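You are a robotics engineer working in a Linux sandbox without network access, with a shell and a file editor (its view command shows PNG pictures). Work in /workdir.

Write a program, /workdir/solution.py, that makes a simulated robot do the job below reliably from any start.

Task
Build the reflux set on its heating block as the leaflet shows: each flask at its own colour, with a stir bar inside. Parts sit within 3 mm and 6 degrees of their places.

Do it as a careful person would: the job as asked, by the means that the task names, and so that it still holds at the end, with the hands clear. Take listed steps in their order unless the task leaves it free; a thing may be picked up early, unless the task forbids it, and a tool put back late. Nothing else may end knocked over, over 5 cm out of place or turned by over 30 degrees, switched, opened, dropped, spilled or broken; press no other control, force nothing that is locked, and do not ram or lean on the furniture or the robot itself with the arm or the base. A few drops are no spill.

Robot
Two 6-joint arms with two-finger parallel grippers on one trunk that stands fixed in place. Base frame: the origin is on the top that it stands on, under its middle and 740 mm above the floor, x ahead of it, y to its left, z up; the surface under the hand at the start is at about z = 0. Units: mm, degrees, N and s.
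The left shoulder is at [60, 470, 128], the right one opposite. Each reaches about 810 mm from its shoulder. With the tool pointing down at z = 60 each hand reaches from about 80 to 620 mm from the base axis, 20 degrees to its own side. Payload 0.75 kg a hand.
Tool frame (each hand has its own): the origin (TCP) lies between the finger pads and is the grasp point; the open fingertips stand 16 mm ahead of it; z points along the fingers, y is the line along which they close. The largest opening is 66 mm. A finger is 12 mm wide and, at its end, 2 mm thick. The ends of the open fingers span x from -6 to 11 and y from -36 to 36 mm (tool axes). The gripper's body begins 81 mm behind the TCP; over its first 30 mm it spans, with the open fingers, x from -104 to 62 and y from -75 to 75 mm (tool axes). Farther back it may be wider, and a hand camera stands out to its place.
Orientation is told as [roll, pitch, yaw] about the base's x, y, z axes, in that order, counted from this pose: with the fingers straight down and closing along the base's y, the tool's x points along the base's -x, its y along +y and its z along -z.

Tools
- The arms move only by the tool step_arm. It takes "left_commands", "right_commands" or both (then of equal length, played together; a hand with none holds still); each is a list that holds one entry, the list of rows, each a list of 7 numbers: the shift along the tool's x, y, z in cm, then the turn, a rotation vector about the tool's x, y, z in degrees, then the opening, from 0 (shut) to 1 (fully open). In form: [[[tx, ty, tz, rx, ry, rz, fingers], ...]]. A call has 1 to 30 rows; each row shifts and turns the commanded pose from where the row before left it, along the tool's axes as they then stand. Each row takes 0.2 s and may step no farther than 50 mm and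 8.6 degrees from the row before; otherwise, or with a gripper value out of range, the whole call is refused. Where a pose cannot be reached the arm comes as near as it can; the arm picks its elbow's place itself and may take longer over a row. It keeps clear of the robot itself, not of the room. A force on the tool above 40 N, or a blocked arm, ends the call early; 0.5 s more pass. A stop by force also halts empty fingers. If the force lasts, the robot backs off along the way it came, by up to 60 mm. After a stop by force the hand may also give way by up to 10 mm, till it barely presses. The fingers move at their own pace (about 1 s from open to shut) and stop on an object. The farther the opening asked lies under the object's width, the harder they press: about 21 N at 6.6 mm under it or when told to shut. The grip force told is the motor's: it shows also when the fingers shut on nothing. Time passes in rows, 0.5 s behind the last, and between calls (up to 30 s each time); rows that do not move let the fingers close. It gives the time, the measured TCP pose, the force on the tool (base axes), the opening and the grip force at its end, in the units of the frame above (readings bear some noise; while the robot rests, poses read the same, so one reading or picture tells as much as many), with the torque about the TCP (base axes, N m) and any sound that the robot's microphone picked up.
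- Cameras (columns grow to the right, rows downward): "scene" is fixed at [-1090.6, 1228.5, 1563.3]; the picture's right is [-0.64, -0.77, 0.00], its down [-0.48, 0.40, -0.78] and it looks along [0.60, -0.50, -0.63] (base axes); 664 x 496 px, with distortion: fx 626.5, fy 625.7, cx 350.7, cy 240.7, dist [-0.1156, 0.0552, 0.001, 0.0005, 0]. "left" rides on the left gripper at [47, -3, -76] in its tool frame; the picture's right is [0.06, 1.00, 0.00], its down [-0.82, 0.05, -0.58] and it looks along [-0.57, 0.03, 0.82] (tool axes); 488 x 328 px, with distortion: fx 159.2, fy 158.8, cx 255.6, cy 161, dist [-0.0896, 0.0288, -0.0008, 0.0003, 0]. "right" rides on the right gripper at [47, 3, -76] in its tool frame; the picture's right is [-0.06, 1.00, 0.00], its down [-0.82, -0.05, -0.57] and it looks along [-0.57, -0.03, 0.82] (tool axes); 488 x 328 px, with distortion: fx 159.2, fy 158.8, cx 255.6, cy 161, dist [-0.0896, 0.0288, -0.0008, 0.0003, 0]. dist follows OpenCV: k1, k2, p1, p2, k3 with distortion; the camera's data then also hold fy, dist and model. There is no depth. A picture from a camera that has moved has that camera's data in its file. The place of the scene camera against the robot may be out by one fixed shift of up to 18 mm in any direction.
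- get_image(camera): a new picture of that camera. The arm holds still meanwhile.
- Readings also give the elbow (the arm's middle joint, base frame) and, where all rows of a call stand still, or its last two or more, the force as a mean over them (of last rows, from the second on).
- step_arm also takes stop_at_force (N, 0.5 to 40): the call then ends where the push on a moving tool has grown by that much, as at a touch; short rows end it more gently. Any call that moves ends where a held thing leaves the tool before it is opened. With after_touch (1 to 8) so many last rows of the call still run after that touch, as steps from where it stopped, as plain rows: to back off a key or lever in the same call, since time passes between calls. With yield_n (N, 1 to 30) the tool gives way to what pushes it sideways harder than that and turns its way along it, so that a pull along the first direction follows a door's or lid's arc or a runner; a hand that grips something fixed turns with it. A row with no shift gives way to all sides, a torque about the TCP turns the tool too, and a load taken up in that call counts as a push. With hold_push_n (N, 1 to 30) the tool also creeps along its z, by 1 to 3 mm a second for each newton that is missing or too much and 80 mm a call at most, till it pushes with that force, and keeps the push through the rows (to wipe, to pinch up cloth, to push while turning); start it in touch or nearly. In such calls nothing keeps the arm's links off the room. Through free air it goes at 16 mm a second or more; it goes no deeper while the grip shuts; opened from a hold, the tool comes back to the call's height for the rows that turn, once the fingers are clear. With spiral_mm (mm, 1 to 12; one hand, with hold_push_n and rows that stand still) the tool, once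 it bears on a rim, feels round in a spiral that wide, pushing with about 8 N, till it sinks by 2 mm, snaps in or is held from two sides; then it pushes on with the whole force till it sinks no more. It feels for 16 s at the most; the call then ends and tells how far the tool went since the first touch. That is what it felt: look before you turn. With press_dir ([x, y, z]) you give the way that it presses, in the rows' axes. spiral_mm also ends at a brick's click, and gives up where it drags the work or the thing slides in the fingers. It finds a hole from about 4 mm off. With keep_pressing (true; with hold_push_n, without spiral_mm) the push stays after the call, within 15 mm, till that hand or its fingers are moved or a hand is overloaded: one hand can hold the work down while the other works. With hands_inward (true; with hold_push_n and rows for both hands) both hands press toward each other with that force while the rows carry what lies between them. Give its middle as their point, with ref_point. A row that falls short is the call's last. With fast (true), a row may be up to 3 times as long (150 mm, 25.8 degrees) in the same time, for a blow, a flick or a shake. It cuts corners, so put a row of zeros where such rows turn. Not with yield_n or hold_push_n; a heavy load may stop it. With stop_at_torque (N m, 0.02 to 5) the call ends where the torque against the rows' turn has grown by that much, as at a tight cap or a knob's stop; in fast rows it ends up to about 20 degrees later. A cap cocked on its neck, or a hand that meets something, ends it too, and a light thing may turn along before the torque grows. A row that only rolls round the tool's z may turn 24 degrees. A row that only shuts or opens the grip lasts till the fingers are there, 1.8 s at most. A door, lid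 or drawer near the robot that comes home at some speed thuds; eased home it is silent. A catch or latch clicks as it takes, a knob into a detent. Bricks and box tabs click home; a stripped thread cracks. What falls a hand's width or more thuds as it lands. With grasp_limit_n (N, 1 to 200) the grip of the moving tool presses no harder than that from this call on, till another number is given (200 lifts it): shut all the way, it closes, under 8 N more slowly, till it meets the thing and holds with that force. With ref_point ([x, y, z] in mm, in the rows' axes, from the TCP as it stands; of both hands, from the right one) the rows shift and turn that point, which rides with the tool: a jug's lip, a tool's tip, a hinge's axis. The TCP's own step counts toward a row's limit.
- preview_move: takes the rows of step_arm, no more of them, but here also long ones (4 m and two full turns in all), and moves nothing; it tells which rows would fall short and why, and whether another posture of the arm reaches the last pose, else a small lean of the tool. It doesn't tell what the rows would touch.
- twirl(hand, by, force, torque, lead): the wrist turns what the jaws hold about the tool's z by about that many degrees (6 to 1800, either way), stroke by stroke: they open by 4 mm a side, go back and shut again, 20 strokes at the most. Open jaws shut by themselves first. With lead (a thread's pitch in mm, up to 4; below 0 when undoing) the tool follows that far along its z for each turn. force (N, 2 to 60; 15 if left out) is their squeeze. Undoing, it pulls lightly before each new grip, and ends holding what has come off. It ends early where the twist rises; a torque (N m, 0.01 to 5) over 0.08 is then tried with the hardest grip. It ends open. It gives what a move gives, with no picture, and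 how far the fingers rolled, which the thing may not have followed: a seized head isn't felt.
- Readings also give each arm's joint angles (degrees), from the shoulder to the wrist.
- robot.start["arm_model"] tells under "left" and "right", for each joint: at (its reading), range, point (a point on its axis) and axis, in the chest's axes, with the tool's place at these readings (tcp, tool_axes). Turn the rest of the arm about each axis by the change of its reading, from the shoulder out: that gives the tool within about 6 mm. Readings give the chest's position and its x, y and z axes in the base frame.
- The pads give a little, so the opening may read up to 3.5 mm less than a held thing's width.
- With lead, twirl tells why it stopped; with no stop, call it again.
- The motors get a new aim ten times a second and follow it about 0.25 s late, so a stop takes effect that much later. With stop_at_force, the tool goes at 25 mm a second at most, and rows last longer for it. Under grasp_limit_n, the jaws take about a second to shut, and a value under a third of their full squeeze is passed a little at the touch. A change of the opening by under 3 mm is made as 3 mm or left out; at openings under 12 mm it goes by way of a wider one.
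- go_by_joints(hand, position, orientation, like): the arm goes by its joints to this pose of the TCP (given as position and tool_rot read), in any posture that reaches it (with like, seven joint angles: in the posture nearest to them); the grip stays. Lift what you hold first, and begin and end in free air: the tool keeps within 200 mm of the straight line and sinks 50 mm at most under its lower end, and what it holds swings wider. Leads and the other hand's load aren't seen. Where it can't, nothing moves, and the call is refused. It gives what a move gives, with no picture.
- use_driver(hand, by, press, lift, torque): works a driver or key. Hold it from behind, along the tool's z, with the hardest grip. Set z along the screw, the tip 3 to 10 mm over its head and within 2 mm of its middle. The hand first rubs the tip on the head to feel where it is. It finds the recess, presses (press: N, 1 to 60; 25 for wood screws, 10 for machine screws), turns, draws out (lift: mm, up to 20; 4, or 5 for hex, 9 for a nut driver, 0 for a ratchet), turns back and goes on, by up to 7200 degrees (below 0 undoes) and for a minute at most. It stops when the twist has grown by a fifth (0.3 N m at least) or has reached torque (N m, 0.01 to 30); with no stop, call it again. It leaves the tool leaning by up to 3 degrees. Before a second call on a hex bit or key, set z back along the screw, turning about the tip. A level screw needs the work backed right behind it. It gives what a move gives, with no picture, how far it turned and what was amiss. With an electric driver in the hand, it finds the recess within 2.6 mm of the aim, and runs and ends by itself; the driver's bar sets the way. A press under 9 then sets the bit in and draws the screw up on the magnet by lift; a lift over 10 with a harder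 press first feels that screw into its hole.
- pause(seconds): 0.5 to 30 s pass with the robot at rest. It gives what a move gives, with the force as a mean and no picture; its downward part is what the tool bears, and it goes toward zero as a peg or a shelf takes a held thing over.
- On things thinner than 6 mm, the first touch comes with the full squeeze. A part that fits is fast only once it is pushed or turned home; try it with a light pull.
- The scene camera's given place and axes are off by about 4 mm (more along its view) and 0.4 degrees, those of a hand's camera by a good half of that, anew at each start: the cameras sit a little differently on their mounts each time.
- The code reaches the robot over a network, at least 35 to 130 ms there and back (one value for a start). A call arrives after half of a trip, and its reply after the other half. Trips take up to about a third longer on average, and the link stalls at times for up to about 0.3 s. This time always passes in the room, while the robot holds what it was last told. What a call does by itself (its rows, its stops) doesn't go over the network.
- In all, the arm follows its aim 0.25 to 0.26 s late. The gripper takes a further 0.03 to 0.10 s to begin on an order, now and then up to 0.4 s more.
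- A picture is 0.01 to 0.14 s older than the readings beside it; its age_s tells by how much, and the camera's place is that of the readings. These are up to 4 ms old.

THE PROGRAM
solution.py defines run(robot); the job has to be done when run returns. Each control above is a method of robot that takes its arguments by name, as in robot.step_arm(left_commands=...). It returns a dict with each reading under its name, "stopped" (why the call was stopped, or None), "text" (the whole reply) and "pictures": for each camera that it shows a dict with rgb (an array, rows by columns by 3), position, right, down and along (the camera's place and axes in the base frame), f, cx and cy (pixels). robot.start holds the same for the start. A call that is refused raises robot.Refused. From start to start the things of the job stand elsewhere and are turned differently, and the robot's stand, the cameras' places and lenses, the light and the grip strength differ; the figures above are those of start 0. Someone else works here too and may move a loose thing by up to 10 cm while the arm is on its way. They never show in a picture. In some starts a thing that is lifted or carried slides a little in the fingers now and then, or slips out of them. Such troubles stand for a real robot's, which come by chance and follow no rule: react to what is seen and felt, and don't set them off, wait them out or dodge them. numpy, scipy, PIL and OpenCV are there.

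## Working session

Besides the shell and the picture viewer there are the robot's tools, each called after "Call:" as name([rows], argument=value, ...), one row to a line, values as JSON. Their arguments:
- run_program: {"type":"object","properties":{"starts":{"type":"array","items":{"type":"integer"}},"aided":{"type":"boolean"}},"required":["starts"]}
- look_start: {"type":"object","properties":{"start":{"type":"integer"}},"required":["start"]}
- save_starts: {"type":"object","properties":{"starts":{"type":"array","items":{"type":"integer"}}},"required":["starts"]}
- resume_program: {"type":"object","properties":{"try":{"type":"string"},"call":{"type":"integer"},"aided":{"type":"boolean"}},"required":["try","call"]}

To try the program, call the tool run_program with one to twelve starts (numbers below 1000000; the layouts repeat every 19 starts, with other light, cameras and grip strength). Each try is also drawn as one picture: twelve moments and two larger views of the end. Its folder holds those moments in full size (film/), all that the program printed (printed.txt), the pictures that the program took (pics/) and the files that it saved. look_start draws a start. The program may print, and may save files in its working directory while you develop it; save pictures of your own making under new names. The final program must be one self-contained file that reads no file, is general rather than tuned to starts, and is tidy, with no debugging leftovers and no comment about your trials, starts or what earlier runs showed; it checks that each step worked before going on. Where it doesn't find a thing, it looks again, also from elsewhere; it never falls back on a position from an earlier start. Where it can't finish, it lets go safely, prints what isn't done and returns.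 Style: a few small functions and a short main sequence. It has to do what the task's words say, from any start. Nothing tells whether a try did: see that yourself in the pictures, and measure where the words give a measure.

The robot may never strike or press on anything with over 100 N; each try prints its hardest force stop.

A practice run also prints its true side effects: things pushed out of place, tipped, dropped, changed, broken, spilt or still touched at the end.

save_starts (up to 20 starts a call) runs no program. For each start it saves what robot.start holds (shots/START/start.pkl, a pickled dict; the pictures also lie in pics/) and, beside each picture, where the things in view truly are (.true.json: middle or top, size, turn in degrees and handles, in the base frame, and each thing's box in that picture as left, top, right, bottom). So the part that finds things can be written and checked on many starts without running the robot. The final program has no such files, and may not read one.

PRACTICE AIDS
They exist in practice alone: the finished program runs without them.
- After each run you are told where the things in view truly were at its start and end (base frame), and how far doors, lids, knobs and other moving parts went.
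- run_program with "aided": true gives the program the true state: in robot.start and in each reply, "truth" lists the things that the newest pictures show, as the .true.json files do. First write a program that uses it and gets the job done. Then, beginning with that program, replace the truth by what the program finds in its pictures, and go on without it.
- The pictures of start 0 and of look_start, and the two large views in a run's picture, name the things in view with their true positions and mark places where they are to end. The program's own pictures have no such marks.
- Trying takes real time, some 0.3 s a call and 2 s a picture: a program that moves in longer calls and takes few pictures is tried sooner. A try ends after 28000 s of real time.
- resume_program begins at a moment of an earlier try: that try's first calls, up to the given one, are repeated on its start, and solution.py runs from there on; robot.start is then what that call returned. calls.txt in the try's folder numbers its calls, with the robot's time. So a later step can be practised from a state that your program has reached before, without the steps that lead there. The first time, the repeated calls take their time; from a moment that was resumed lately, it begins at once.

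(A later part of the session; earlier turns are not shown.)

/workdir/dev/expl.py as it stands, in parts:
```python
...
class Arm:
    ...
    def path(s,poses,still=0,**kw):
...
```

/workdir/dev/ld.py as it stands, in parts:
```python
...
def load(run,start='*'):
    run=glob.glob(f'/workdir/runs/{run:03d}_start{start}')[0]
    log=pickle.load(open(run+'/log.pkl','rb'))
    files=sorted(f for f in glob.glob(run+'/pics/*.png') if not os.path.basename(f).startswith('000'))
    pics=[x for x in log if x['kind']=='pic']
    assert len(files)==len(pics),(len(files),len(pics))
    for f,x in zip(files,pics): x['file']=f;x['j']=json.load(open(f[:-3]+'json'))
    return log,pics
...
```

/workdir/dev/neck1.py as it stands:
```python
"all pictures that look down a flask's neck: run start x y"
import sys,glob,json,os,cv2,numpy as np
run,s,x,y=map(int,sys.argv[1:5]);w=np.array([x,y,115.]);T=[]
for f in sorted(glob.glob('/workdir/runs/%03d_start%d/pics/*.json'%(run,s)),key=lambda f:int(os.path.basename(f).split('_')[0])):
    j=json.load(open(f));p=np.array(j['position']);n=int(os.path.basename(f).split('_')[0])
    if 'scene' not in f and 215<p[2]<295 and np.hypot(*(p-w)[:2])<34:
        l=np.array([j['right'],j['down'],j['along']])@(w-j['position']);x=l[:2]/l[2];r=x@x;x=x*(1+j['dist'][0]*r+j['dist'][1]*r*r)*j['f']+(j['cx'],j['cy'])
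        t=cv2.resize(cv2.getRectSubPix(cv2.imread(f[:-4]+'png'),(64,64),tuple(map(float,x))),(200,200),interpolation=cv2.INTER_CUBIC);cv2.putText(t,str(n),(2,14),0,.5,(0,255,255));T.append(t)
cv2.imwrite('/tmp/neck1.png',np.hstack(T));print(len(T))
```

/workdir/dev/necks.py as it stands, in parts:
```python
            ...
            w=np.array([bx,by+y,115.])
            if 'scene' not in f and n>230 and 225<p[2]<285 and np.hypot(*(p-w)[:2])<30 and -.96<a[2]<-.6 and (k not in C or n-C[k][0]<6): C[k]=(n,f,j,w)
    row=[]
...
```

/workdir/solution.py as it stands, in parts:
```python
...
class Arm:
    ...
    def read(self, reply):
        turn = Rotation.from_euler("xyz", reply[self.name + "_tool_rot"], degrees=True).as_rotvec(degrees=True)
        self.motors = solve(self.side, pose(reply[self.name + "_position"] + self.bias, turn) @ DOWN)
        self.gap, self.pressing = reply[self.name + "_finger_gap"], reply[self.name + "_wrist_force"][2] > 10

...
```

```bash
cd /workdir; cd dev; python3 necks.py 35; cat fin.py; python3 - <<'E'
import pickle,json
L=pickle.load(open('../runs/032_start372/log.pkl','rb'))
print(L['views'][-1]['truth'][:4]); print(L['block'].round(2))
print(json.load(open('blocks.json')))
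E
```

```text
"final true tilts and retries per run"
import sys,glob,pickle,re,numpy as np
for d in sorted(glob.glob('/workdir/runs/%03d_start*'%int(sys.argv[1]))):
    L=pickle.load(open(d+'/log.pkl','rb'));txt=open(d+'/printed.txt').read();T={}
    for x in L['views'][-4:]:
        for t in x['truth'] or []:
            if t['centre'][2]>66 and 'leaf' not in t['name']: T[(t['name'][:3],round(t['centre'][1]/20))]=t['tilt']
    miss=[m for m in re.findall(r'left \[(.*?)\]',txt) if len(m.split())==4 and float(m.split()[2])>5]
    print(d[-3:],'max tilt',max(T.values(),default=0),'rim misses',len(miss),'tries',txt.count('Trying'),'aside',txt.count('aside'))
[{'name': 'red-banded flask', 'centre': [308.0, 180.0, 81.0], 'size': [42.0, 42.0, 68.0], 'yaw': -162.0, 'tilt': 0, 'foot_top_z': [47.0, 115.0]}, {'name': 'short stir bar', 'centre': [306.0, 180.0, 54.0], 'size': [8.0, 8.0, 25.0], 'yaw': -38.0, 'tilt': 92, 'foot_top_z': [48.0, 60.0]}, {'name': 'air condenser', 'centre': [308.0, 180.0, 155.0], 'size': [28.0, 28.0, 120.0], 'yaw': -168.0, 'tilt': 0, 'foot_top_z': [95.0, 215.0]}, {'name': 'guard tube', 'centre': [307.0, 179.0, 229.0], 'size': [22.0, 22.0, 68.0], 'yaw': 88.0, 'tilt': 0, 'foot_top_z': [195.0, 263.0]}]
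[[  1.    -0.     0.   311.44]
 [  0.     1.     0.   116.48]
 [  0.     0.     1.     0.  ]
 [  0.     0.     0.     1.  ]]
{'0': [275.0, 68.0, 62.0], '1': [204.0, 73.0, 62.0], '2': [305.0, 114.0, 62.0], '3': [308.0, 102.0, 62.0], '4': [315.0, 90.0, 62.0], '5': [320.0, 100.0, 62.0], '6': [252.0, 56.0, 62.0], '7': [314.0, 17.0, 62.0], '8': [222.0, 72.0, 62.0], '9': [245.0, 79.0, 62.0], '10': [308.0, 19.0, 62.0], '11': [322.0, 103.0, 62.0], '12': [308.0, 97.0, 62.0], '13': [248.0, 47.0, 62.0], '14': [262.0, 75.0, 62.0], '15': [259.0, 75.0, 62.0], '16': [297.0, 129.0, 62.0], '17': [225.0, 62.0, 62.0], '18': [238.0, 61.0, 62.0]}
```

View /tmp/necks.png

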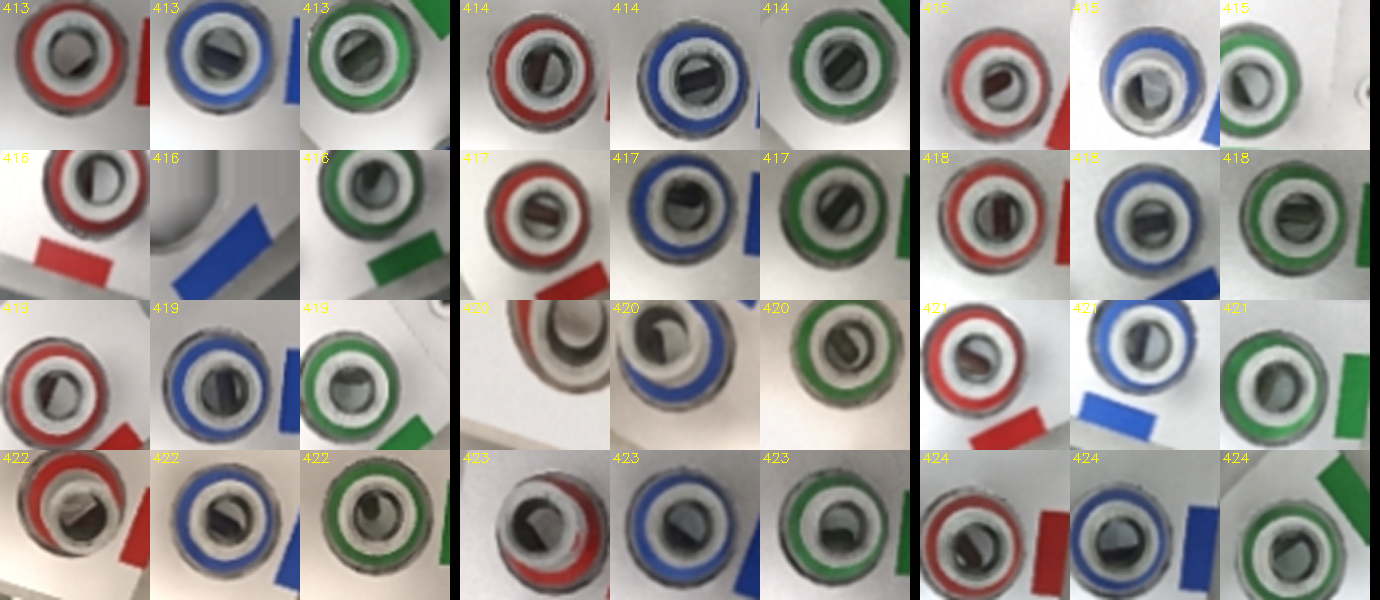

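```bash
cd /workdir/dev; python3 neck1.py 35 416 209 63; cp /tmp/neck1.png /tmp/a.png; python3 neck1.py 35 420 307 180; python3 - <<'E'
import cv2,numpy as np,glob,pickle,collections
a,b=cv2.imread('/tmp/a.png'),cv2.imread('/tmp/neck1.png');w=max(a.shape[1],b.shape[1])
cv2.imwrite('/tmp/neck1.png',np.vstack([np.pad(x,((0,0),(0,w-x.shape[1]),(0,0))) for x in(a,b)]))
O=collections.defaultdict(list)
for r in (24,25,29,30,31,32):
  for d in sorted(glob.glob('/workdir/runs/%03d_start*'%r)):
    try:L=pickle.load(open(d+'/log.pkl','rb'))
    except Exception: continue
    S={}
    for x in L['views'][-8:]:
        for t in x['truth'] or []:
            c=t['centre']
            if c[2] in (81,155,229):
                wx=round((c[0]-8)/50)*50+8; by=round((L['block'][1,3]-12.4)/50)*50+12.4; k=round((c[1]-by)/68)
                S[c[2],k]=(c[0]-wx,c[1]-by-68*k,t['tilt'])
    for (z,k),v in S.items(): O[z].append(v)
for z,v in O.items():
    v=np.array(v);n=np.hypot(v[:,0],v[:,1]);print(z,len(v),'mean',v.mean(0).round(2),'offset pct50/95/max',np.percentile(n,[50,95,100]).round(1),'tilt max',v[:,2].max())
E
```

```text
6
3
81.0 201 mean [0.28 0.06 0.  ] offset pct50/95/max [1.1 1.7 1.7] tilt max 0.0
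155.0 192 mean [0.24 0.14 0.  ] offset pct50/95/max [1.2 1.7 1.7] tilt max 0.0
229.0 192 mean [0.22 0.12 0.  ] offset pct50/95/max [1.2 1.7 2.4] tilt max 0.0
```

View /tmp/neck1.png

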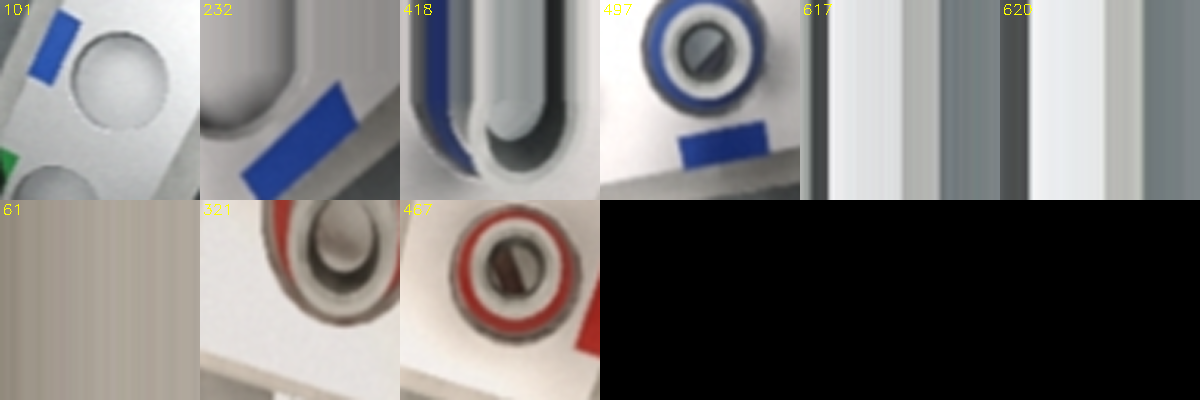

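Call:
run_program(starts=[1425,2426,13427,24428,35429,46430,157431,268432,379433,480434,591435,902436])

```text
start 1425: the program ran to its end; ended at 1204 s after 747 calls; force stops 0; side effects: none; picture: runs/036_start1425/film.png
truly, at the start (base frame, mm): red-banded flask middle [363.0, 362.0, 34.0], turned 108.0 degrees; short stir bar middle [231.0, 376.0, 4.0], turned -156.0 degrees; air condenser middle [388.0, -200.0, 70.0], turned -96.0 degrees; guard tube middle [266.0, -178.0, 34.0], turned -111.0 degrees; blue-banded flask middle [285.0, 516.0, 34.0], turned 126.0 degrees; short stir bar middle [312.0, 271.0, 4.0], turned -27.0 degrees; air condenser middle [382.0, -255.0, 70.0], turned -96.0 degrees; guard tube middle [400.0, 67.0, 34.0], turned 143.0 degrees; green-banded flask middle [381.0, 147.0, 34.0], turned -126.0 degrees; short stir bar middle [74.0, 218.0, 4.0], turned -118.0 degrees; air condenser middle [376.0, -309.0, 70.0], turned -96.0 degrees; guard tube middle [281.0, -356.0, 34.0], turned 161.0 degrees; dial thermometer middle [367.0, -86.0, 9.0], turned -94.0 degrees; condenser stand middle [382.0, -255.0, 15.0], turned -96.0 degrees; guard tube stand middle [218.0, -240.0, 17.0], turned -90.0 degrees; reflux leaflet middle [568.0, 124.0, 133.0], turned -86.0 degrees
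truly, at the end (base frame, mm): red-banded flask middle [259.0, 129.0, 81.0], turned 90.0 degrees; air condenser middle [259.0, 129.0, 155.0], turned 2.0 degrees; guard tube middle [259.0, -7.0, 229.0], turned -162.0 degrees; blue-banded flask middle [259.0, 62.0, 81.0], turned -11.0 degrees; air condenser middle [259.0, -6.0, 155.0], turned -12.0 degrees; guard tube middle [259.0, 129.0, 229.0], turned 148.0 degrees; green-banded flask middle [259.0, -7.0, 81.0], turned -143.0 degrees; air condenser middle [259.0, 62.0, 155.0], turned -110.0 degrees; guard tube middle [259.0, 62.0, 229.0], turned -55.0 degrees; dial thermometer middle [258.0, -58.0, 69.0], turned -136.0 degrees; guard tube stand middle [218.0, -240.0, 17.0], turned -90.0 degrees; condenser stand middle [382.0, -255.0, 15.0], turned -96.0 degrees; stir bar stand middle [123.0, 216.0, 7.0], turned -116.0 degrees
The reflux set is built.

start 2426: the program ran to its end; ended at 1430 s after 830 calls; force stops 0; side effects: none; picture: runs/036_start2426/film.png
truly, at the start (base frame, mm): red-banded flask middle [338.0, 257.0, 34.0], turned 3.0 degrees; short stir bar middle [381.0, 318.0, 4.0], turned -4.0 degrees; air condenser middle [313.0, -190.0, 70.0], turned -79.0 degrees; guard tube middle [376.0, 15.0, 11.0], turned 88.0 degrees; blue-banded flask middle [317.0, 460.0, 34.0], turned 88.0 degrees; short stir bar middle [304.0, 297.0, 4.0], turned -100.0 degrees; air condenser middle [323.0, -244.0, 70.0], turned -79.0 degrees; guard tube middle [335.0, -90.0, 34.0], turned 175.0 degrees; green-banded flask middle [383.0, 135.0, 34.0], turned -115.0 degrees; short stir bar middle [150.0, 152.0, 4.0], turned 162.0 degrees; air condenser middle [334.0, -298.0, 70.0],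 turned -79.0 degrees; guard tube middle [419.0, -263.0, 34.0], turned -117.0 degrees; dial thermometer middle [61.0, -270.0, 9.0], turned -138.0 degrees; condenser stand middle [323.0, -244.0, 15.0], turned -79.0 degrees; stir bar stand middle [208.0, 300.0, 7.0], turned -90.0 degrees; guard tube stand middle [99.0, -233.0, 17.0], turned -60.0 degrees
truly, at the end (base frame, mm): red-banded flask middle [259.0, 131.0, 81.0], turned -20.0 degrees; air condenser middle [259.0, 131.0, 155.0], turned 5.0 degrees; guard tube middle [259.0, -6.0, 229.0], turned -120.0 degrees; blue-banded flask middle [258.0, 63.0, 81.0], turned -31.0 degrees; air condenser middle [259.0, 63.0, 155.0], turned 17.0 degrees; guard tube middle [258.0, 63.0, 229.0], turned 165.0 degrees; green-banded flask middle [259.0, -6.0, 81.0], turned -127.0 degrees; air condenser middle [259.0, -6.0, 155.0], turned -92.0 degrees; guard tube middle [259.0, 131.0, 229.0], turned -16.0 degrees; dial thermometer middle [258.0, -58.0, 69.0], turned 91.0 degrees; stir bar stand middle [208.0, 300.0, 7.0], turned -90.0 degrees; condenser stand middle [323.0, -245.0, 15.0], turned -79.0 degrees; guard tube stand middle [99.0, -233.0, 17.0], turned -60.0 degrees
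Trying again, since the red flask is no longer where it was.
The reflux set is built.

start 13427: the program ran to its end; ended at 1207 s after 734 calls; force stops 0; side effects: none; picture: runs/036_start13427/film.png
truly, at the start (base frame, mm): red-banded flask middle [339.0, 257.0, 34.0], turned 3.0 degrees; short stir bar middle [381.0, 318.0, 4.0], turned -4.0 degrees; air condenser middle [313.0, -190.0, 70.0], turned -79.0 degrees; guard tube middle [376.0, 15.0, 11.0], turned 88.0 degrees; blue-banded flask middle [318.0, 459.0, 34.0], turned 88.0 degrees; short stir bar middle [304.0, 297.0, 4.0], turned -100.0 degrees; air condenser middle [323.0, -244.0, 70.0], turned -79.0 degrees; guard tube middle [335.0, -90.0, 34.0], turned 175.0 degrees; green-banded flask middle [383.0, 135.0, 34.0], turned -115.0 degrees; air condenser middle [333.0, -298.0, 70.0], turned -79.0 degrees; guard tube middle [419.0, -263.0, 34.0], turned -117.0 degrees; dial thermometer middle [61.0, -270.0, 9.0], turned -138.0 degrees; condenser stand middle [323.0, -244.0, 15.0], turned -79.0 degrees; stir bar stand middle [208.0, 300.0, 7.0], turned -90.0 degrees; reflux leaflet middle [623.0, 2.0, 133.0], turned -92.0 degrees; guard tube stand middle [99.0, -233.0, 17.0], turned -60.0 degrees
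truly, at the end (base frame, mm): red-banded flask middle [258.0, 131.0, 81.0], turned -1.0 degrees; air condenser middle [258.0, 131.0, 155.0], turned 15.0 degrees; guard tube middle [258.0, -5.0, 229.0], turned -120.0 degrees; blue-banded flask middle [257.0, 61.0, 81.0], turned -47.0 degrees; air condenser middle [258.0, 62.0, 155.0], turned 31.0 degrees; guard tube middle [258.0, 62.0, 229.0], turned 173.0 degrees; green-banded flask middle [258.0, -5.0, 81.0], turned -132.0 degrees; air condenser middle [258.0, -5.0, 155.0], turned -95.0 degrees; guard tube middle [258.0, 131.0, 229.0], turned -13.0 degrees; dial thermometer middle [258.0, -58.0, 69.0], turned 90.0 degrees; stir bar stand middle [208.0, 300.0, 7.0], turned -90.0 degrees; condenser stand middle [323.0, -244.0, 15.0], turned -79.0 degrees; guard tube stand middle [99.0, -233.0, 17.0], turned -60.0 degrees
The reflux set is built.

start 24428: the program ran to its end; ended at 1268 s after 769 calls; force stops 0; side effects: none; picture: runs/036_start24428/film.png
truly, at the start (base frame, mm): red-banded flask middle [339.0, 257.0, 34.0], turned 3.0 degrees; short stir bar middle [381.0, 318.0, 4.0], turned -4.0 degrees; air condenser middle [313.0, -190.0, 70.0], turned -79.0 degrees; guard tube middle [376.0, 15.0, 11.0], turned 88.0 degrees; blue-banded flask middle [318.0, 459.0, 34.0], turned 88.0 degrees; short stir bar middle [304.0, 297.0, 4.0], turned -100.0 degrees; air condenser middle [323.0, -244.0, 70.0], turned -79.0 degrees; guard tube middle [335.0, -90.0, 34.0], turned 175.0 degrees; green-banded flask middle [383.0, 135.0, 34.0], turned -115.0 degrees; short stir bar middle [150.0, 152.0, 4.0], turned 162.0 degrees; air condenser middle [333.0, -298.0, 70.0], turned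 -79.0 degrees; guard tube middle [419.0, -263.0, 34.0], turned -117.0 degrees; dial thermometer middle [61.0, -270.0, 9.0], turned -138.0 degrees; condenser stand middle [323.0, -244.0, 15.0], turned -79.0 degrees; stir bar stand middle [208.0, 300.0, 7.0], turned -90.0 degrees; guard tube stand middle [99.0, -233.0, 17.0], turned -60.0 degrees
truly, at the end (base frame, mm): red-banded flask middle [257.0, 131.0, 81.0], turned 1.0 degrees; air condenser middle [258.0, 131.0, 155.0], turned 10.0 degrees; guard tube middle [259.0, -6.0, 229.0], turned -120.0 degrees; blue-banded flask middle [258.0, 62.0, 81.0], turned -51.0 degrees; air condenser middle [259.0, 62.0, 155.0], turned 26.0 degrees; guard tube middle [259.0, 62.0, 229.0], turned 175.0 degrees; green-banded flask middle [259.0, -6.0, 81.0], turned -128.0 degrees; air condenser middle [259.0, -6.0, 155.0], turned -107.0 degrees; guard tube middle [257.0, 131.0, 229.0], turned -6.0 degrees; dial thermometer middle [258.0, -58.0, 69.0], turned 100.0 degrees; stir bar stand middle [208.0, 300.0, 7.0], turned -90.0 degrees; condenser stand middle [323.0, -244.0, 15.0], turned -79.0 degrees; guard tube stand middle [99.0, -233.0, 17.0], turned -60.0 degrees
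The reflux set is built.

start 35429: the program ran to its end; ended at 1216 s after 742 calls; force stops 0; side effects: none; picture: runs/036_start35429/film.png
truly, at the start (base frame, mm): red-banded flask middle [339.0, 257.0, 34.0], turned 3.0 degrees; short stir bar middle [381.0, 318.0, 4.0], turned -4.0 degrees; air condenser middle [313.0, -190.0, 70.0], turned -79.0 degrees; guard tube middle [376.0, 15.0, 11.0], turned 88.0 degrees; blue-banded flask middle [318.0, 459.0, 34.0], turned 88.0 degrees; short stir bar middle [304.0, 297.0, 4.0], turned -100.0 degrees; air condenser middle [323.0, -244.0, 70.0], turned -79.0 degrees; guard tube middle [335.0, -90.0, 34.0], turned 175.0 degrees; green-banded flask middle [383.0, 135.0, 34.0], turned -115.0 degrees; short stir bar middle [150.0, 152.0, 4.0], turned 162.0 degrees; air condenser middle [333.0, -298.0, 70.0], turned -79.0 degrees; guard tube middle [419.0, -263.0, 34.0], turned -117.0 degrees; dial thermometer middle [61.0, -270.0, 9.0], turned -138.0 degrees; condenser stand middle [323.0, -244.0, 15.0], turned -79.0 degrees; stir bar stand middle [208.0, 300.0, 7.0], turned -90.0 degrees; guard tube stand middle [99.0, -233.0, 17.0], turned -60.0 degrees
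truly, at the end (base frame, mm): red-banded flask middle [259.0, 129.0, 81.0], turned 1.0 degrees; air condenser middle [259.0, 63.0, 155.0], turned -12.0 degrees; guard tube middle [259.0, -7.0, 229.0], turned -117.0 degrees; blue-banded flask middle [259.0, 63.0, 81.0], turned -40.0 degrees; air condenser middle [259.0, -7.0, 155.0], turned -93.0 degrees; guard tube middle [258.0, 63.0, 229.0], turned 153.0 degrees; green-banded flask middle [259.0, -7.0, 81.0], turned -155.0 degrees; air condenser middle [259.0, 129.0, 155.0], turned -119.0 degrees; guard tube middle [259.0, 129.0, 229.0], turned -18.0 degrees; dial thermometer middle [258.0, -58.0, 69.0], turned 152.0 degrees; stir bar stand middle [208.0, 300.0, 7.0], turned -90.0 degrees; condenser stand middle [323.0, -245.0, 15.0], turned -79.0 degrees; guard tube stand middle [99.0, -233.0, 17.0], turned -60.0 degrees
The reflux set is built.

start 46430: the program ran to its end; ended at 1228 s after 761 calls; force stops 0; side effects: none; picture: runs/036_start46430/film.png
truly, at the start (base frame, mm): red-banded flask middle [338.0, 257.0, 34.0], turned 3.0 degrees; short stir bar middle [381.0, 318.0, 4.0], turned -4.0 degrees; air condenser middle [313.0, -190.0, 70.0], turned -79.0 degrees; guard tube middle [376.0, 15.0, 11.0], turned 88.0 degrees; blue-banded flask middle [317.0, 460.0, 34.0], turned 88.0 degrees; short stir bar middle [304.0, 297.0, 4.0], turned -100.0 degrees; air condenser middle [323.0, -244.0, 70.0], turned -79.0 degrees; guard tube middle [335.0, -90.0, 34.0], turned 175.0 degrees; green-banded flask middle [383.0, 135.0, 34.0], turned -115.0 degrees; air condenser middle [334.0, -298.0, 70.0], turned -79.0 degrees; guard tube middle [419.0, -263.0, 34.0], turned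 -117.0 degrees; dial thermometer middle [61.0, -270.0, 9.0], turned -138.0 degrees; condenser stand middle [323.0, -244.0, 15.0], turned -79.0 degrees; guard tube stand middle [99.0, -233.0, 17.0], turned -60.0 degrees; stir bar stand middle [208.0, 300.0, 7.0], turned -90.0 degrees; reflux leaflet middle [623.0, 2.0, 133.0], turned -92.0 degrees
truly, at the end (base frame, mm): red-banded flask middle [257.0, 131.0, 81.0], turned 1.0 degrees; air condenser middle [257.0, 131.0, 155.0], turned 22.0 degrees; guard tube middle [258.0, -7.0, 229.0], turned -120.0 degrees; blue-banded flask middle [259.0, 63.0, 81.0], turned -41.0 degrees; air condenser middle [258.0, -7.0, 155.0], turned 2.0 degrees; guard tube middle [257.0, 131.0, 229.0], turned 142.0 degrees; green-banded flask middle [258.0, -7.0, 81.0], turned -152.0 degrees; air condenser middle [259.0, 63.0, 155.0], turned -107.0 degrees; guard tube middle [259.0, 63.0, 229.0], turned -29.0 degrees; dial thermometer middle [258.0, -58.0, 69.0], turned 100.0 degrees; stir bar stand middle [208.0, 300.0, 7.0], turned -90.0 degrees; condenser stand middle [323.0, -244.0, 15.0], turned -79.0 degrees; guard tube stand middle [99.0, -233.0, 17.0], turned -60.0 degrees
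The reflux set is built.

start 157431: the program ran to its end; ended at 1194 s after 739 calls; force stops 0; side effects: none; picture: runs/036_start157431/film.png
truly, at the start (base frame, mm): red-banded flask middle [336.0, 388.0, 34.0], turned -66.0 degrees; short stir bar middle [121.0, 267.0, 4.0], turned -170.0 degrees; air condenser middle [453.0, -74.0, 70.0], turned -93.0 degrees; guard tube middle [281.0, -188.0, 11.0], turned -130.0 degrees; blue-banded flask middle [325.0, 461.0, 34.0], turned -156.0 degrees; short stir bar middle [121.0, 321.0, 4.0], turned 47.0 degrees; air condenser middle [450.0, -129.0, 70.0], turned -93.0 degrees; guard tube middle [413.0, -323.0, 34.0], turned -65.0 degrees; green-banded flask middle [439.0, 179.0, 34.0], turned -67.0 degrees; short stir bar middle [275.0, 246.0, 4.0], turned -51.0 degrees; air condenser middle [448.0, -184.0, 70.0], turned -93.0 degrees; guard tube middle [453.0, -290.0, 34.0], turned 8.0 degrees; dial thermometer middle [38.0, -270.0, 9.0], turned 88.0 degrees; stir bar stand middle [258.0, 350.0, 7.0], turned -90.0 degrees; condenser stand middle [450.0, -129.0, 15.0], turned -93.0 degrees; guard tube stand middle [168.0, -208.0, 17.0], turned -124.0 degrees
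truly, at the end (base frame, mm): red-banded flask middle [307.0, 181.0, 81.0], turned -57.0 degrees; air condenser middle [308.0, 45.0, 155.0], turned -67.0 degrees; guard tube middle [308.0, 45.0, 229.0], turned 24.0 degrees; blue-banded flask middle [309.0, 113.0, 81.0], turned 95.0 degrees; air condenser middle [309.0, 113.0, 155.0], turned -98.0 degrees; guard tube middle [307.0, 182.0, 229.0], turned -102.0 degrees; green-banded flask middle [308.0, 45.0, 81.0], turned -97.0 degrees; air condenser middle [307.0, 181.0, 155.0], turned -112.0 degrees; guard tube middle [309.0, 113.0, 229.0], turned 106.0 degrees; dial thermometer middle [308.0, -8.0, 69.0], turned 176.0 degrees; stir bar stand middle [258.0, 350.0, 7.0], turned -90.0 degrees; guard tube stand middle [168.0, -208.0, 17.0], turned -124.0 degrees
The reflux set is built.

start 268432: the program ran to its end; ended at 1209 s after 737 calls; force stops 0; side effects: none; picture: runs/036_start268432/film.png
truly, at the start (base frame, mm): red-banded flask middle [363.0, 362.0, 34.0], turned 108.0 degrees; short stir bar middle [231.0, 376.0, 4.0], turned -156.0 degrees; air condenser middle [388.0, -200.0, 70.0], turned -96.0 degrees; guard tube middle [266.0, -178.0, 34.0], turned -111.0 degrees; blue-banded flask middle [285.0, 516.0, 34.0], turned 126.0 degrees; short stir bar middle [312.0, 271.0, 4.0], turned -27.0 degrees; air condenser middle [382.0, -255.0, 70.0], turned -96.0 degrees; guard tube middle [400.0, 67.0, 34.0], turned 143.0 degrees; green-banded flask middle [381.0, 147.0, 34.0], turned -126.0 degrees; short stir bar middle [74.0, 218.0, 4.0], turned -118.0 degrees; air condenser middle [376.0, -310.0, 70.0], turned -96.0 degrees; guard tube middle [281.0, -356.0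, 34.0], turned 161.0 degrees; dial thermometer middle [367.0, -87.0, 9.0], turned -94.0 degrees; condenser stand middle [382.0, -255.0, 15.0], turned -96.0 degrees; guard tube stand middle [218.0, -240.0, 17.0], turned -90.0 degrees; stir bar stand middle [123.0, 216.0, 7.0], turned -116.0 degrees
truly, at the end (base frame, mm): red-banded flask middle [258.0, 131.0, 81.0], turned 90.0 degrees; short stir bar middle [263.0, -4.0, 54.0], turned -55.0 degrees; air condenser middle [258.0, 131.0, 155.0], turned 18.0 degrees; guard tube middle [258.0, -6.0, 229.0], turned -160.0 degrees; blue-banded flask middle [259.0, 63.0, 81.0], turned -32.0 degrees; air condenser middle [259.0, 63.0, 155.0], turned -8.0 degrees; guard tube middle [258.0, 131.0, 229.0], turned 145.0 degrees; green-banded flask middle [258.0, -6.0, 81.0], turned -142.0 degrees; air condenser middle [258.0, -6.0, 155.0], turned -97.0 degrees; guard tube middle [259.0, 63.0, 229.0], turned -93.0 degrees; dial thermometer middle [258.0, -58.0, 69.0], turned -125.0 degrees; guard tube stand middle [218.0, -240.0, 17.0], turned -90.0 degrees; condenser stand middle [381.0, -255.0, 15.0], turned -97.0 degrees; stir bar stand middle [123.0, 216.0, 7.0], turned -116.0 degrees
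The reflux set is built.

start 379433: the program ran to its end; ended at 1261 s after 805 calls; force stops 0; side effects: none; picture: runs/036_start379433/film.png
truly, at the start (base frame, mm): red-banded flask middle [451.0, 269.0, 34.0], turned -56.0 degrees; air condenser middle [419.0, -150.0, 70.0], turned -121.0 degrees; guard tube middle [352.0, -327.0, 34.0], turned -28.0 degrees; blue-banded flask middle [375.0, 370.0, 34.0], turned -124.0 degrees; short stir bar middle [388.0, 234.0, 4.0], turned -89.0 degrees; air condenser middle [390.0, -197.0, 70.0], turned -121.0 degrees; guard tube middle [240.0, -306.0, 34.0], turned 110.0 degrees; green-banded flask middle [372.0, 300.0, 34.0], turned -74.0 degrees; short stir bar middle [202.0, 231.0, 4.0], turned 25.0 degrees; air condenser middle [362.0, -244.0, 70.0], turned -121.0 degrees; guard tube middle [439.0, -36.0, 34.0], turned 134.0 degrees; dial thermometer middle [198.0, -103.0, 9.0], turned -85.0 degrees; guard tube stand middle [268.0, -190.0, 17.0], turned -90.0 degrees; condenser stand middle [390.0, -197.0, 15.0], turned -121.0 degrees; reflux leaflet middle [609.0, 42.0, 133.0], turned -87.0 degrees; stir bar stand middle [258.0, 350.0, 7.0], turned -90.0 degrees
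truly, at the end (base frame, mm): red-banded flask middle [309.0, 181.0, 81.0], turned -92.0 degrees; air condenser middle [309.0, 181.0, 155.0], turned 14.0 degrees; guard tube middle [309.0, 181.0, 229.0], turned 123.0 degrees; blue-banded flask middle [309.0, 113.0, 81.0], turned -119.0 degrees; air condenser middle [309.0, 113.0, 155.0], turned -18.0 degrees; guard tube middle [309.0, 45.0, 229.0], turned -113.0 degrees; green-banded flask middle [309.0, 45.0, 81.0], turned -56.0 degrees; air condenser middle [309.0, 45.0, 155.0], turned -147.0 degrees; guard tube middle [309.0, 113.0, 229.0], turned 123.0 degrees; dial thermometer middle [308.0, -8.0, 69.0], turned 161.0 degrees; stir bar stand middle [258.0, 350.0, 7.0], turned -90.0 degrees; guard tube stand middle [268.0, -190.0, 17.0], turned -90.0 degrees; condenser stand middle [390.0, -197.0, 15.0], turned -121.0 degrees
The reflux set is built.

start 480434: the program ran to its end; ended at 1207 s after 721 calls; force stops 0; side effects: none; picture: runs/036_start480434/film.png
truly, at the start (base frame, mm): red-banded flask middle [363.0, 362.0, 34.0], turned 108.0 degrees; short stir bar middle [231.0, 376.0, 4.0], turned -156.0 degrees; air condenser middle [388.0, -200.0, 70.0], turned -96.0 degrees; guard tube middle [266.0, -178.0, 34.0], turned -111.0 degrees; blue-banded flask middle [285.0, 516.0, 34.0], turned 126.0 degrees; short stir bar middle [312.0, 271.0, 4.0], turned -27.0 degrees; air condenser middle [382.0, -255.0, 70.0], turned -96.0 degrees; guard tube middle [400.0, 67.0, 34.0], turned 143.0 degrees; green-banded flask middle [381.0, 147.0, 34.0], turned -126.0 degrees; air condenser middle [376.0, -310.0, 70.0], turned -96.0 degrees; guard tube middle [281.0, -356.0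, 34.0], turned 161.0 degrees; dial thermometer middle [367.0, -87.0, 9.0], turned -94.0 degrees; stir bar stand middle [123.0, 216.0, 7.0], turned -116.0 degrees; guard tube stand middle [218.0, -240.0, 17.0], turned -90.0 degrees; reflux leaflet middle [568.0, 124.0, 133.0], turned -86.0 degrees; condenser stand middle [382.0, -255.0, 15.0], turned -96.0 degrees
truly, at the end (base frame, mm): red-banded flask middle [258.0, 130.0, 81.0], turned 92.0 degrees; air condenser middle [258.0, 130.0, 155.0], turned 15.0 degrees; guard tube middle [259.0, -5.0, 229.0], turned -162.0 degrees; blue-banded flask middle [259.0, 63.0, 81.0], turned -9.0 degrees; air condenser middle [259.0, 63.0, 155.0], turned 0.0 degrees; guard tube middle [258.0, 130.0, 229.0], turned 149.0 degrees; green-banded flask middle [259.0, -5.0, 81.0], turned -174.0 degrees; air condenser middle [259.0, -5.0, 155.0], turned -103.0 degrees; guard tube middle [259.0, 63.0, 229.0], turned -93.0 degrees; dial thermometer middle [258.0, -58.0, 69.0], turned -135.0 degrees; guard tube stand middle [218.0, -240.0, 17.0], turned -90.0 degrees; condenser stand middle [381.0, -255.0, 15.0], turned -96.0 degrees; stir bar stand middle [123.0, 216.0, 7.0], turned -116.0 degrees
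The reflux set is built.

start 591435: the program ran to its end; ended at 1272 s after 755 calls; force stops 0; side effects: none; picture: runs/036_start591435/film.png
truly, at the start (base frame, mm): red-banded flask middle [451.0, 269.0, 34.0], turned -56.0 degrees; short stir bar middle [137.0, 324.0, 4.0], turned -168.0 degrees; air condenser middle [419.0, -150.0, 70.0], turned -121.0 degrees; guard tube middle [352.0, -327.0, 34.0], turned -28.0 degrees; blue-banded flask middle [375.0, 370.0, 34.0], turned -124.0 degrees; short stir bar middle [388.0, 234.0, 4.0], turned -89.0 degrees; air condenser middle [390.0, -197.0, 70.0], turned -121.0 degrees; guard tube middle [240.0, -306.0, 34.0], turned 110.0 degrees; green-banded flask middle [372.0, 300.0, 34.0], turned -74.0 degrees; short stir bar middle [202.0, 231.0, 4.0], turned 25.0 degrees; air condenser middle [362.0, -244.0, 70.0], turned -121.0 degrees; guard tube middle [439.0, -36.0, 34.0], turned 134.0 degrees; dial thermometer middle [198.0, -103.0, 9.0], turned -85.0 degrees; guard tube stand middle [268.0, -190.0, 17.0], turned -90.0 degrees; condenser stand middle [390.0, -197.0, 15.0], turned -121.0 degrees; stir bar stand middle [258.0, 350.0, 7.0], turned -90.0 degrees
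truly, at the end (base frame, mm): red-banded flask middle [308.0, 181.0, 81.0], turned -88.0 degrees; air condenser middle [307.0, 112.0, 155.0], turned -26.0 degrees; guard tube middle [308.0, 181.0, 229.0], turned 116.0 degrees; blue-banded flask middle [307.0, 112.0, 81.0], turned -114.0 degrees; air condenser middle [309.0, 45.0, 155.0], turned -133.0 degrees; guard tube middle [309.0, 45.0, 229.0], turned -100.0 degrees; green-banded flask middle [309.0, 45.0, 81.0], turned -85.0 degrees; air condenser middle [308.0, 181.0, 155.0], turned -54.0 degrees; guard tube middle [307.0, 112.0, 229.0], turned 125.0 degrees; dial thermometer middle [308.0, -8.0, 69.0], turned 160.0 degrees; stir bar stand middle [258.0, 350.0, 7.0], turned -90.0 degrees; guard tube stand middle [268.0, -190.0, 17.0], turned -90.0 degrees; condenser stand middle [390.0, -197.0, 15.0], turned -121.0 degrees
The reflux set is built.

start 902436: the program ran to its end; ended at 1355 s after 857 calls; force stops 0; side effects: none; picture: runs/036_start902436/film.png
truly, at the start (base frame, mm): red-banded flask middle [347.0, 339.0, 34.0], turned -97.0 degrees; short stir bar middle [402.0, 435.0, 4.0], turned 117.0 degrees; air condenser middle [393.0, -113.0, 70.0], turned -94.0 degrees; guard tube middle [426.0, -39.0, 34.0], turned -98.0 degrees; blue-banded flask middle [308.0, 513.0, 34.0], turned -42.0 degrees; short stir bar middle [114.0, 305.0, 4.0], turned 50.0 degrees; air condenser middle [389.0, -167.0, 70.0], turned -94.0 degrees; guard tube middle [315.0, -193.0, 34.0], turned 25.0 degrees; green-banded flask middle [426.0, 205.0, 34.0], turned -25.0 degrees; short stir bar middle [99.0, 207.0, 4.0], turned 42.0 degrees; air condenser middle [385.0, -222.0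, 70.0], turned -94.0 degrees; guard tube middle [461.0, -144.0, 34.0], turned -62.0 degrees; dial thermometer middle [212.0, -291.0, 39.0], turned 163.0 degrees; condenser stand middle [389.0, -167.0, 15.0], turned -94.0 degrees; guard tube stand middle [163.0, -207.0, 17.0], turned -62.0 degrees; stir bar stand middle [258.0, 350.0, 7.0], turned -90.0 degrees
truly, at the end (base frame, mm): red-banded flask middle [308.0, 181.0, 81.0], turned -97.0 degrees; air condenser middle [309.0, 112.0, 155.0], turned -19.0 degrees; guard tube middle [308.0, 45.0, 229.0], turned -93.0 degrees; blue-banded flask middle [308.0, 112.0, 81.0], turned -174.0 degrees; air condenser middle [308.0, 45.0, 155.0], turned -101.0 degrees; guard tube middle [307.0, 180.0, 229.0], turned 118.0 degrees; green-banded flask middle [308.0, 45.0, 81.0], turned -23.0 degrees; air condenser middle [307.0, 181.0, 155.0], turned -119.0 degrees; guard tube middle [308.0, 112.0, 229.0], turned 5.0 degrees; dial thermometer middle [308.0, -8.0, 69.0], turned 97.0 degrees; stir bar stand middle [258.0, 350.0, 7.0], turned -90.0 degrees; guard tube stand middle [163.0, -207.0, 17.0], turned -62.0 degrees; condenser stand middle [389.0, -168.0, 15.0], turned -94.0 degrees; reflux leaflet middle [606.0, 224.0, 133.0], turned -99.0 degrees
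Trying again, since the green flask is not in front of the fingers.
Trying again, since the green flask is no longer where it was.
The reflux set is built.
```

```bash
cd /workdir; cd dev; sed -i 's/and n>230 and 225/and n>(360 if len(J)>235 else 300) and 225/' necks.py; python3 necks.py 36; python3 - <<'E'
import glob,json,os,cv2,numpy as np
d='/workdir/runs/036_start902436/pics/';w=np.array([426,205,34.]);T=[]
for f in sorted(glob.glob(d+'*.json'),key=lambda f:int(os.path.basename(f).split('_')[0])):
    j=json.load(open(f));n=int(os.path.basename(f).split('_')[0]);p=np.array(j['position'])
    if 'left' in f and 235<n<345 and np.linalg.norm(p-w)<250:
        l=np.array([j['right'],j['down'],j['along']])@(w-p);x=l[:2]/l[2];r=x@x;x=x*(1+j['dist'][0]*r+j['dist'][1]*r*r)*j['f']+(j['cx'],j['cy'])
        if l[2]>0 and 60<x[0]<430 and 20<x[1]<300:
            im=cv2.imread(f[:-4]+'png');cv2.drawMarker(im,tuple(map(int,x)),(255,0,255),cv2.MARKER_CROSS,14,1);cv2.putText(im,str(n),(4,20),0,.7,(0,255,255),2);T.append(cv2.resize(im,(390,262)))
T=T[:9];T+=[T[0]*0]*(-len(T)%3);cv2.imwrite('/tmp/a.png',np.vstack([np.hstack(T[i:i+3]) for i in range(0,len(T),3)]))
E
```

```text
(no output)
```

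View /tmp/necks.png

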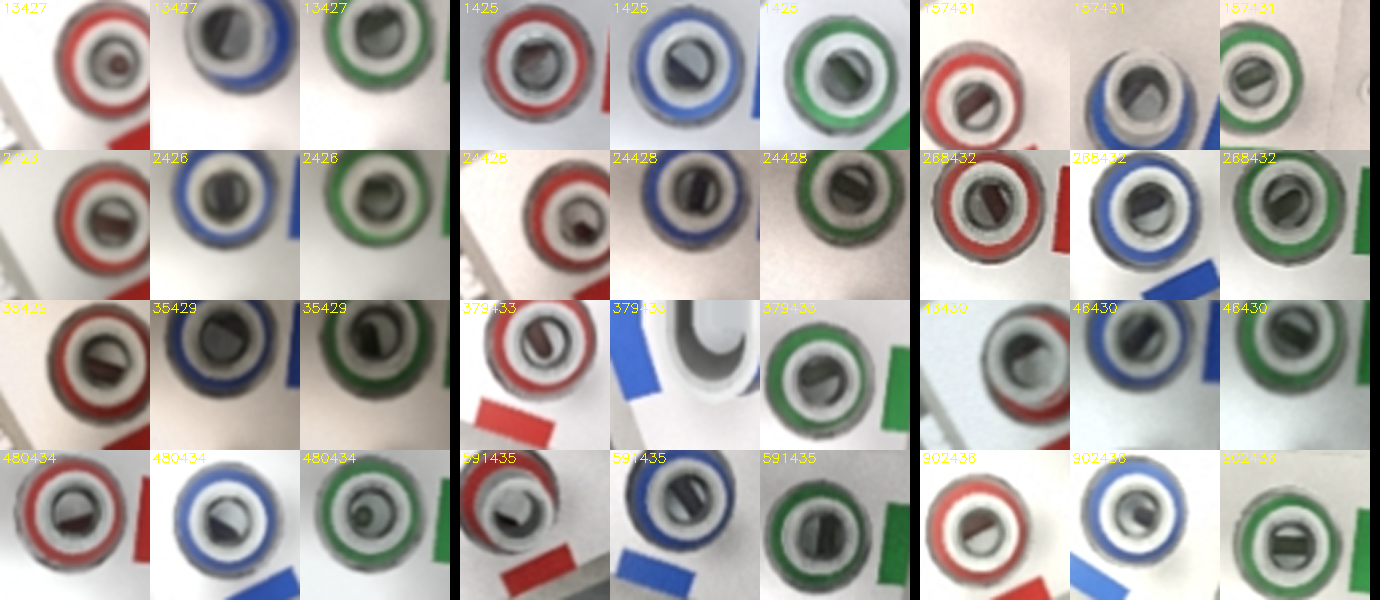

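View /tmp/a.png

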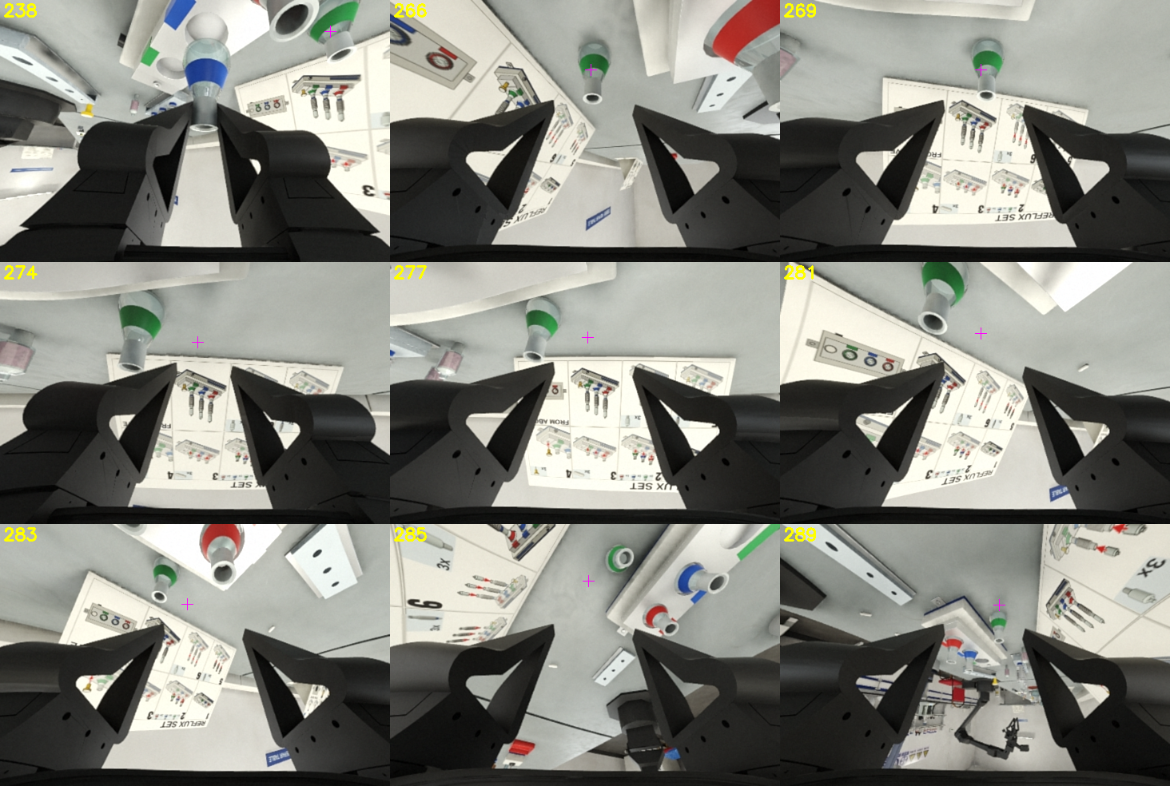

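```bash
cd /workdir/dev; python3 neck1.py 36 379433 309 113; cd /workdir; cmp solution.py versions/v2.py && cmp solution.py runs/036_start902436/solution.py && echo same; wc -l solution.py; grep -h "Trying\|No stir\|Stopped\|Not built" runs/03[3-6]_start*/printed.txt | sort | uniq -c; grep -l "no longer" runs/03[3-6]_start*/printed.txt | wc -l; grep -l "cannot be brought" runs/03[3-6]_start*/printed.txt; grep -il "thud" runs/03[3-6]_start*/calls.txt | wc -l; python3 - <<'E'
import ast
t=ast.parse(open('solution.py').read());names={n.id for n in ast.walk(t) if isinstance(n,ast.Name) and isinstance(n.ctx,ast.Load)}|{n.attr for n in ast.walk(t) if isinstance(n,ast.Attribute)}
defs=[n.name for n in ast.walk(t) if isinstance(n,(ast.FunctionDef,ast.ClassDef))]+[a.asname or a.name for n in ast.walk(t) if isinstance(n,(ast.Import,ast.ImportFrom)) for a in n.names]
print('unused:',[d for d in defs if d not in names and not d.startswith('__')])
E
```

```text
4
same
1525 solution.py
      3 Trying again, since the blue flask is no longer where it was.
      2 Trying again, since the condenser cannot be brought to its place.
      5 Trying again, since the green flask is no longer where it was.
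      3 Trying again, since the green flask is not in front of the fingers.
      2 Trying again, since the red flask is no longer where it was.
10
runs/033_start389/printed.txt
runs/035_start422/printed.txt
0
unused: ['run']
```

View /tmp/neck1.png

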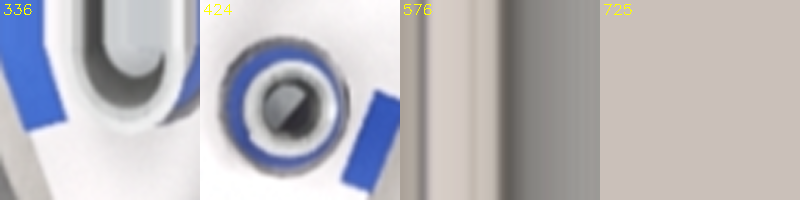

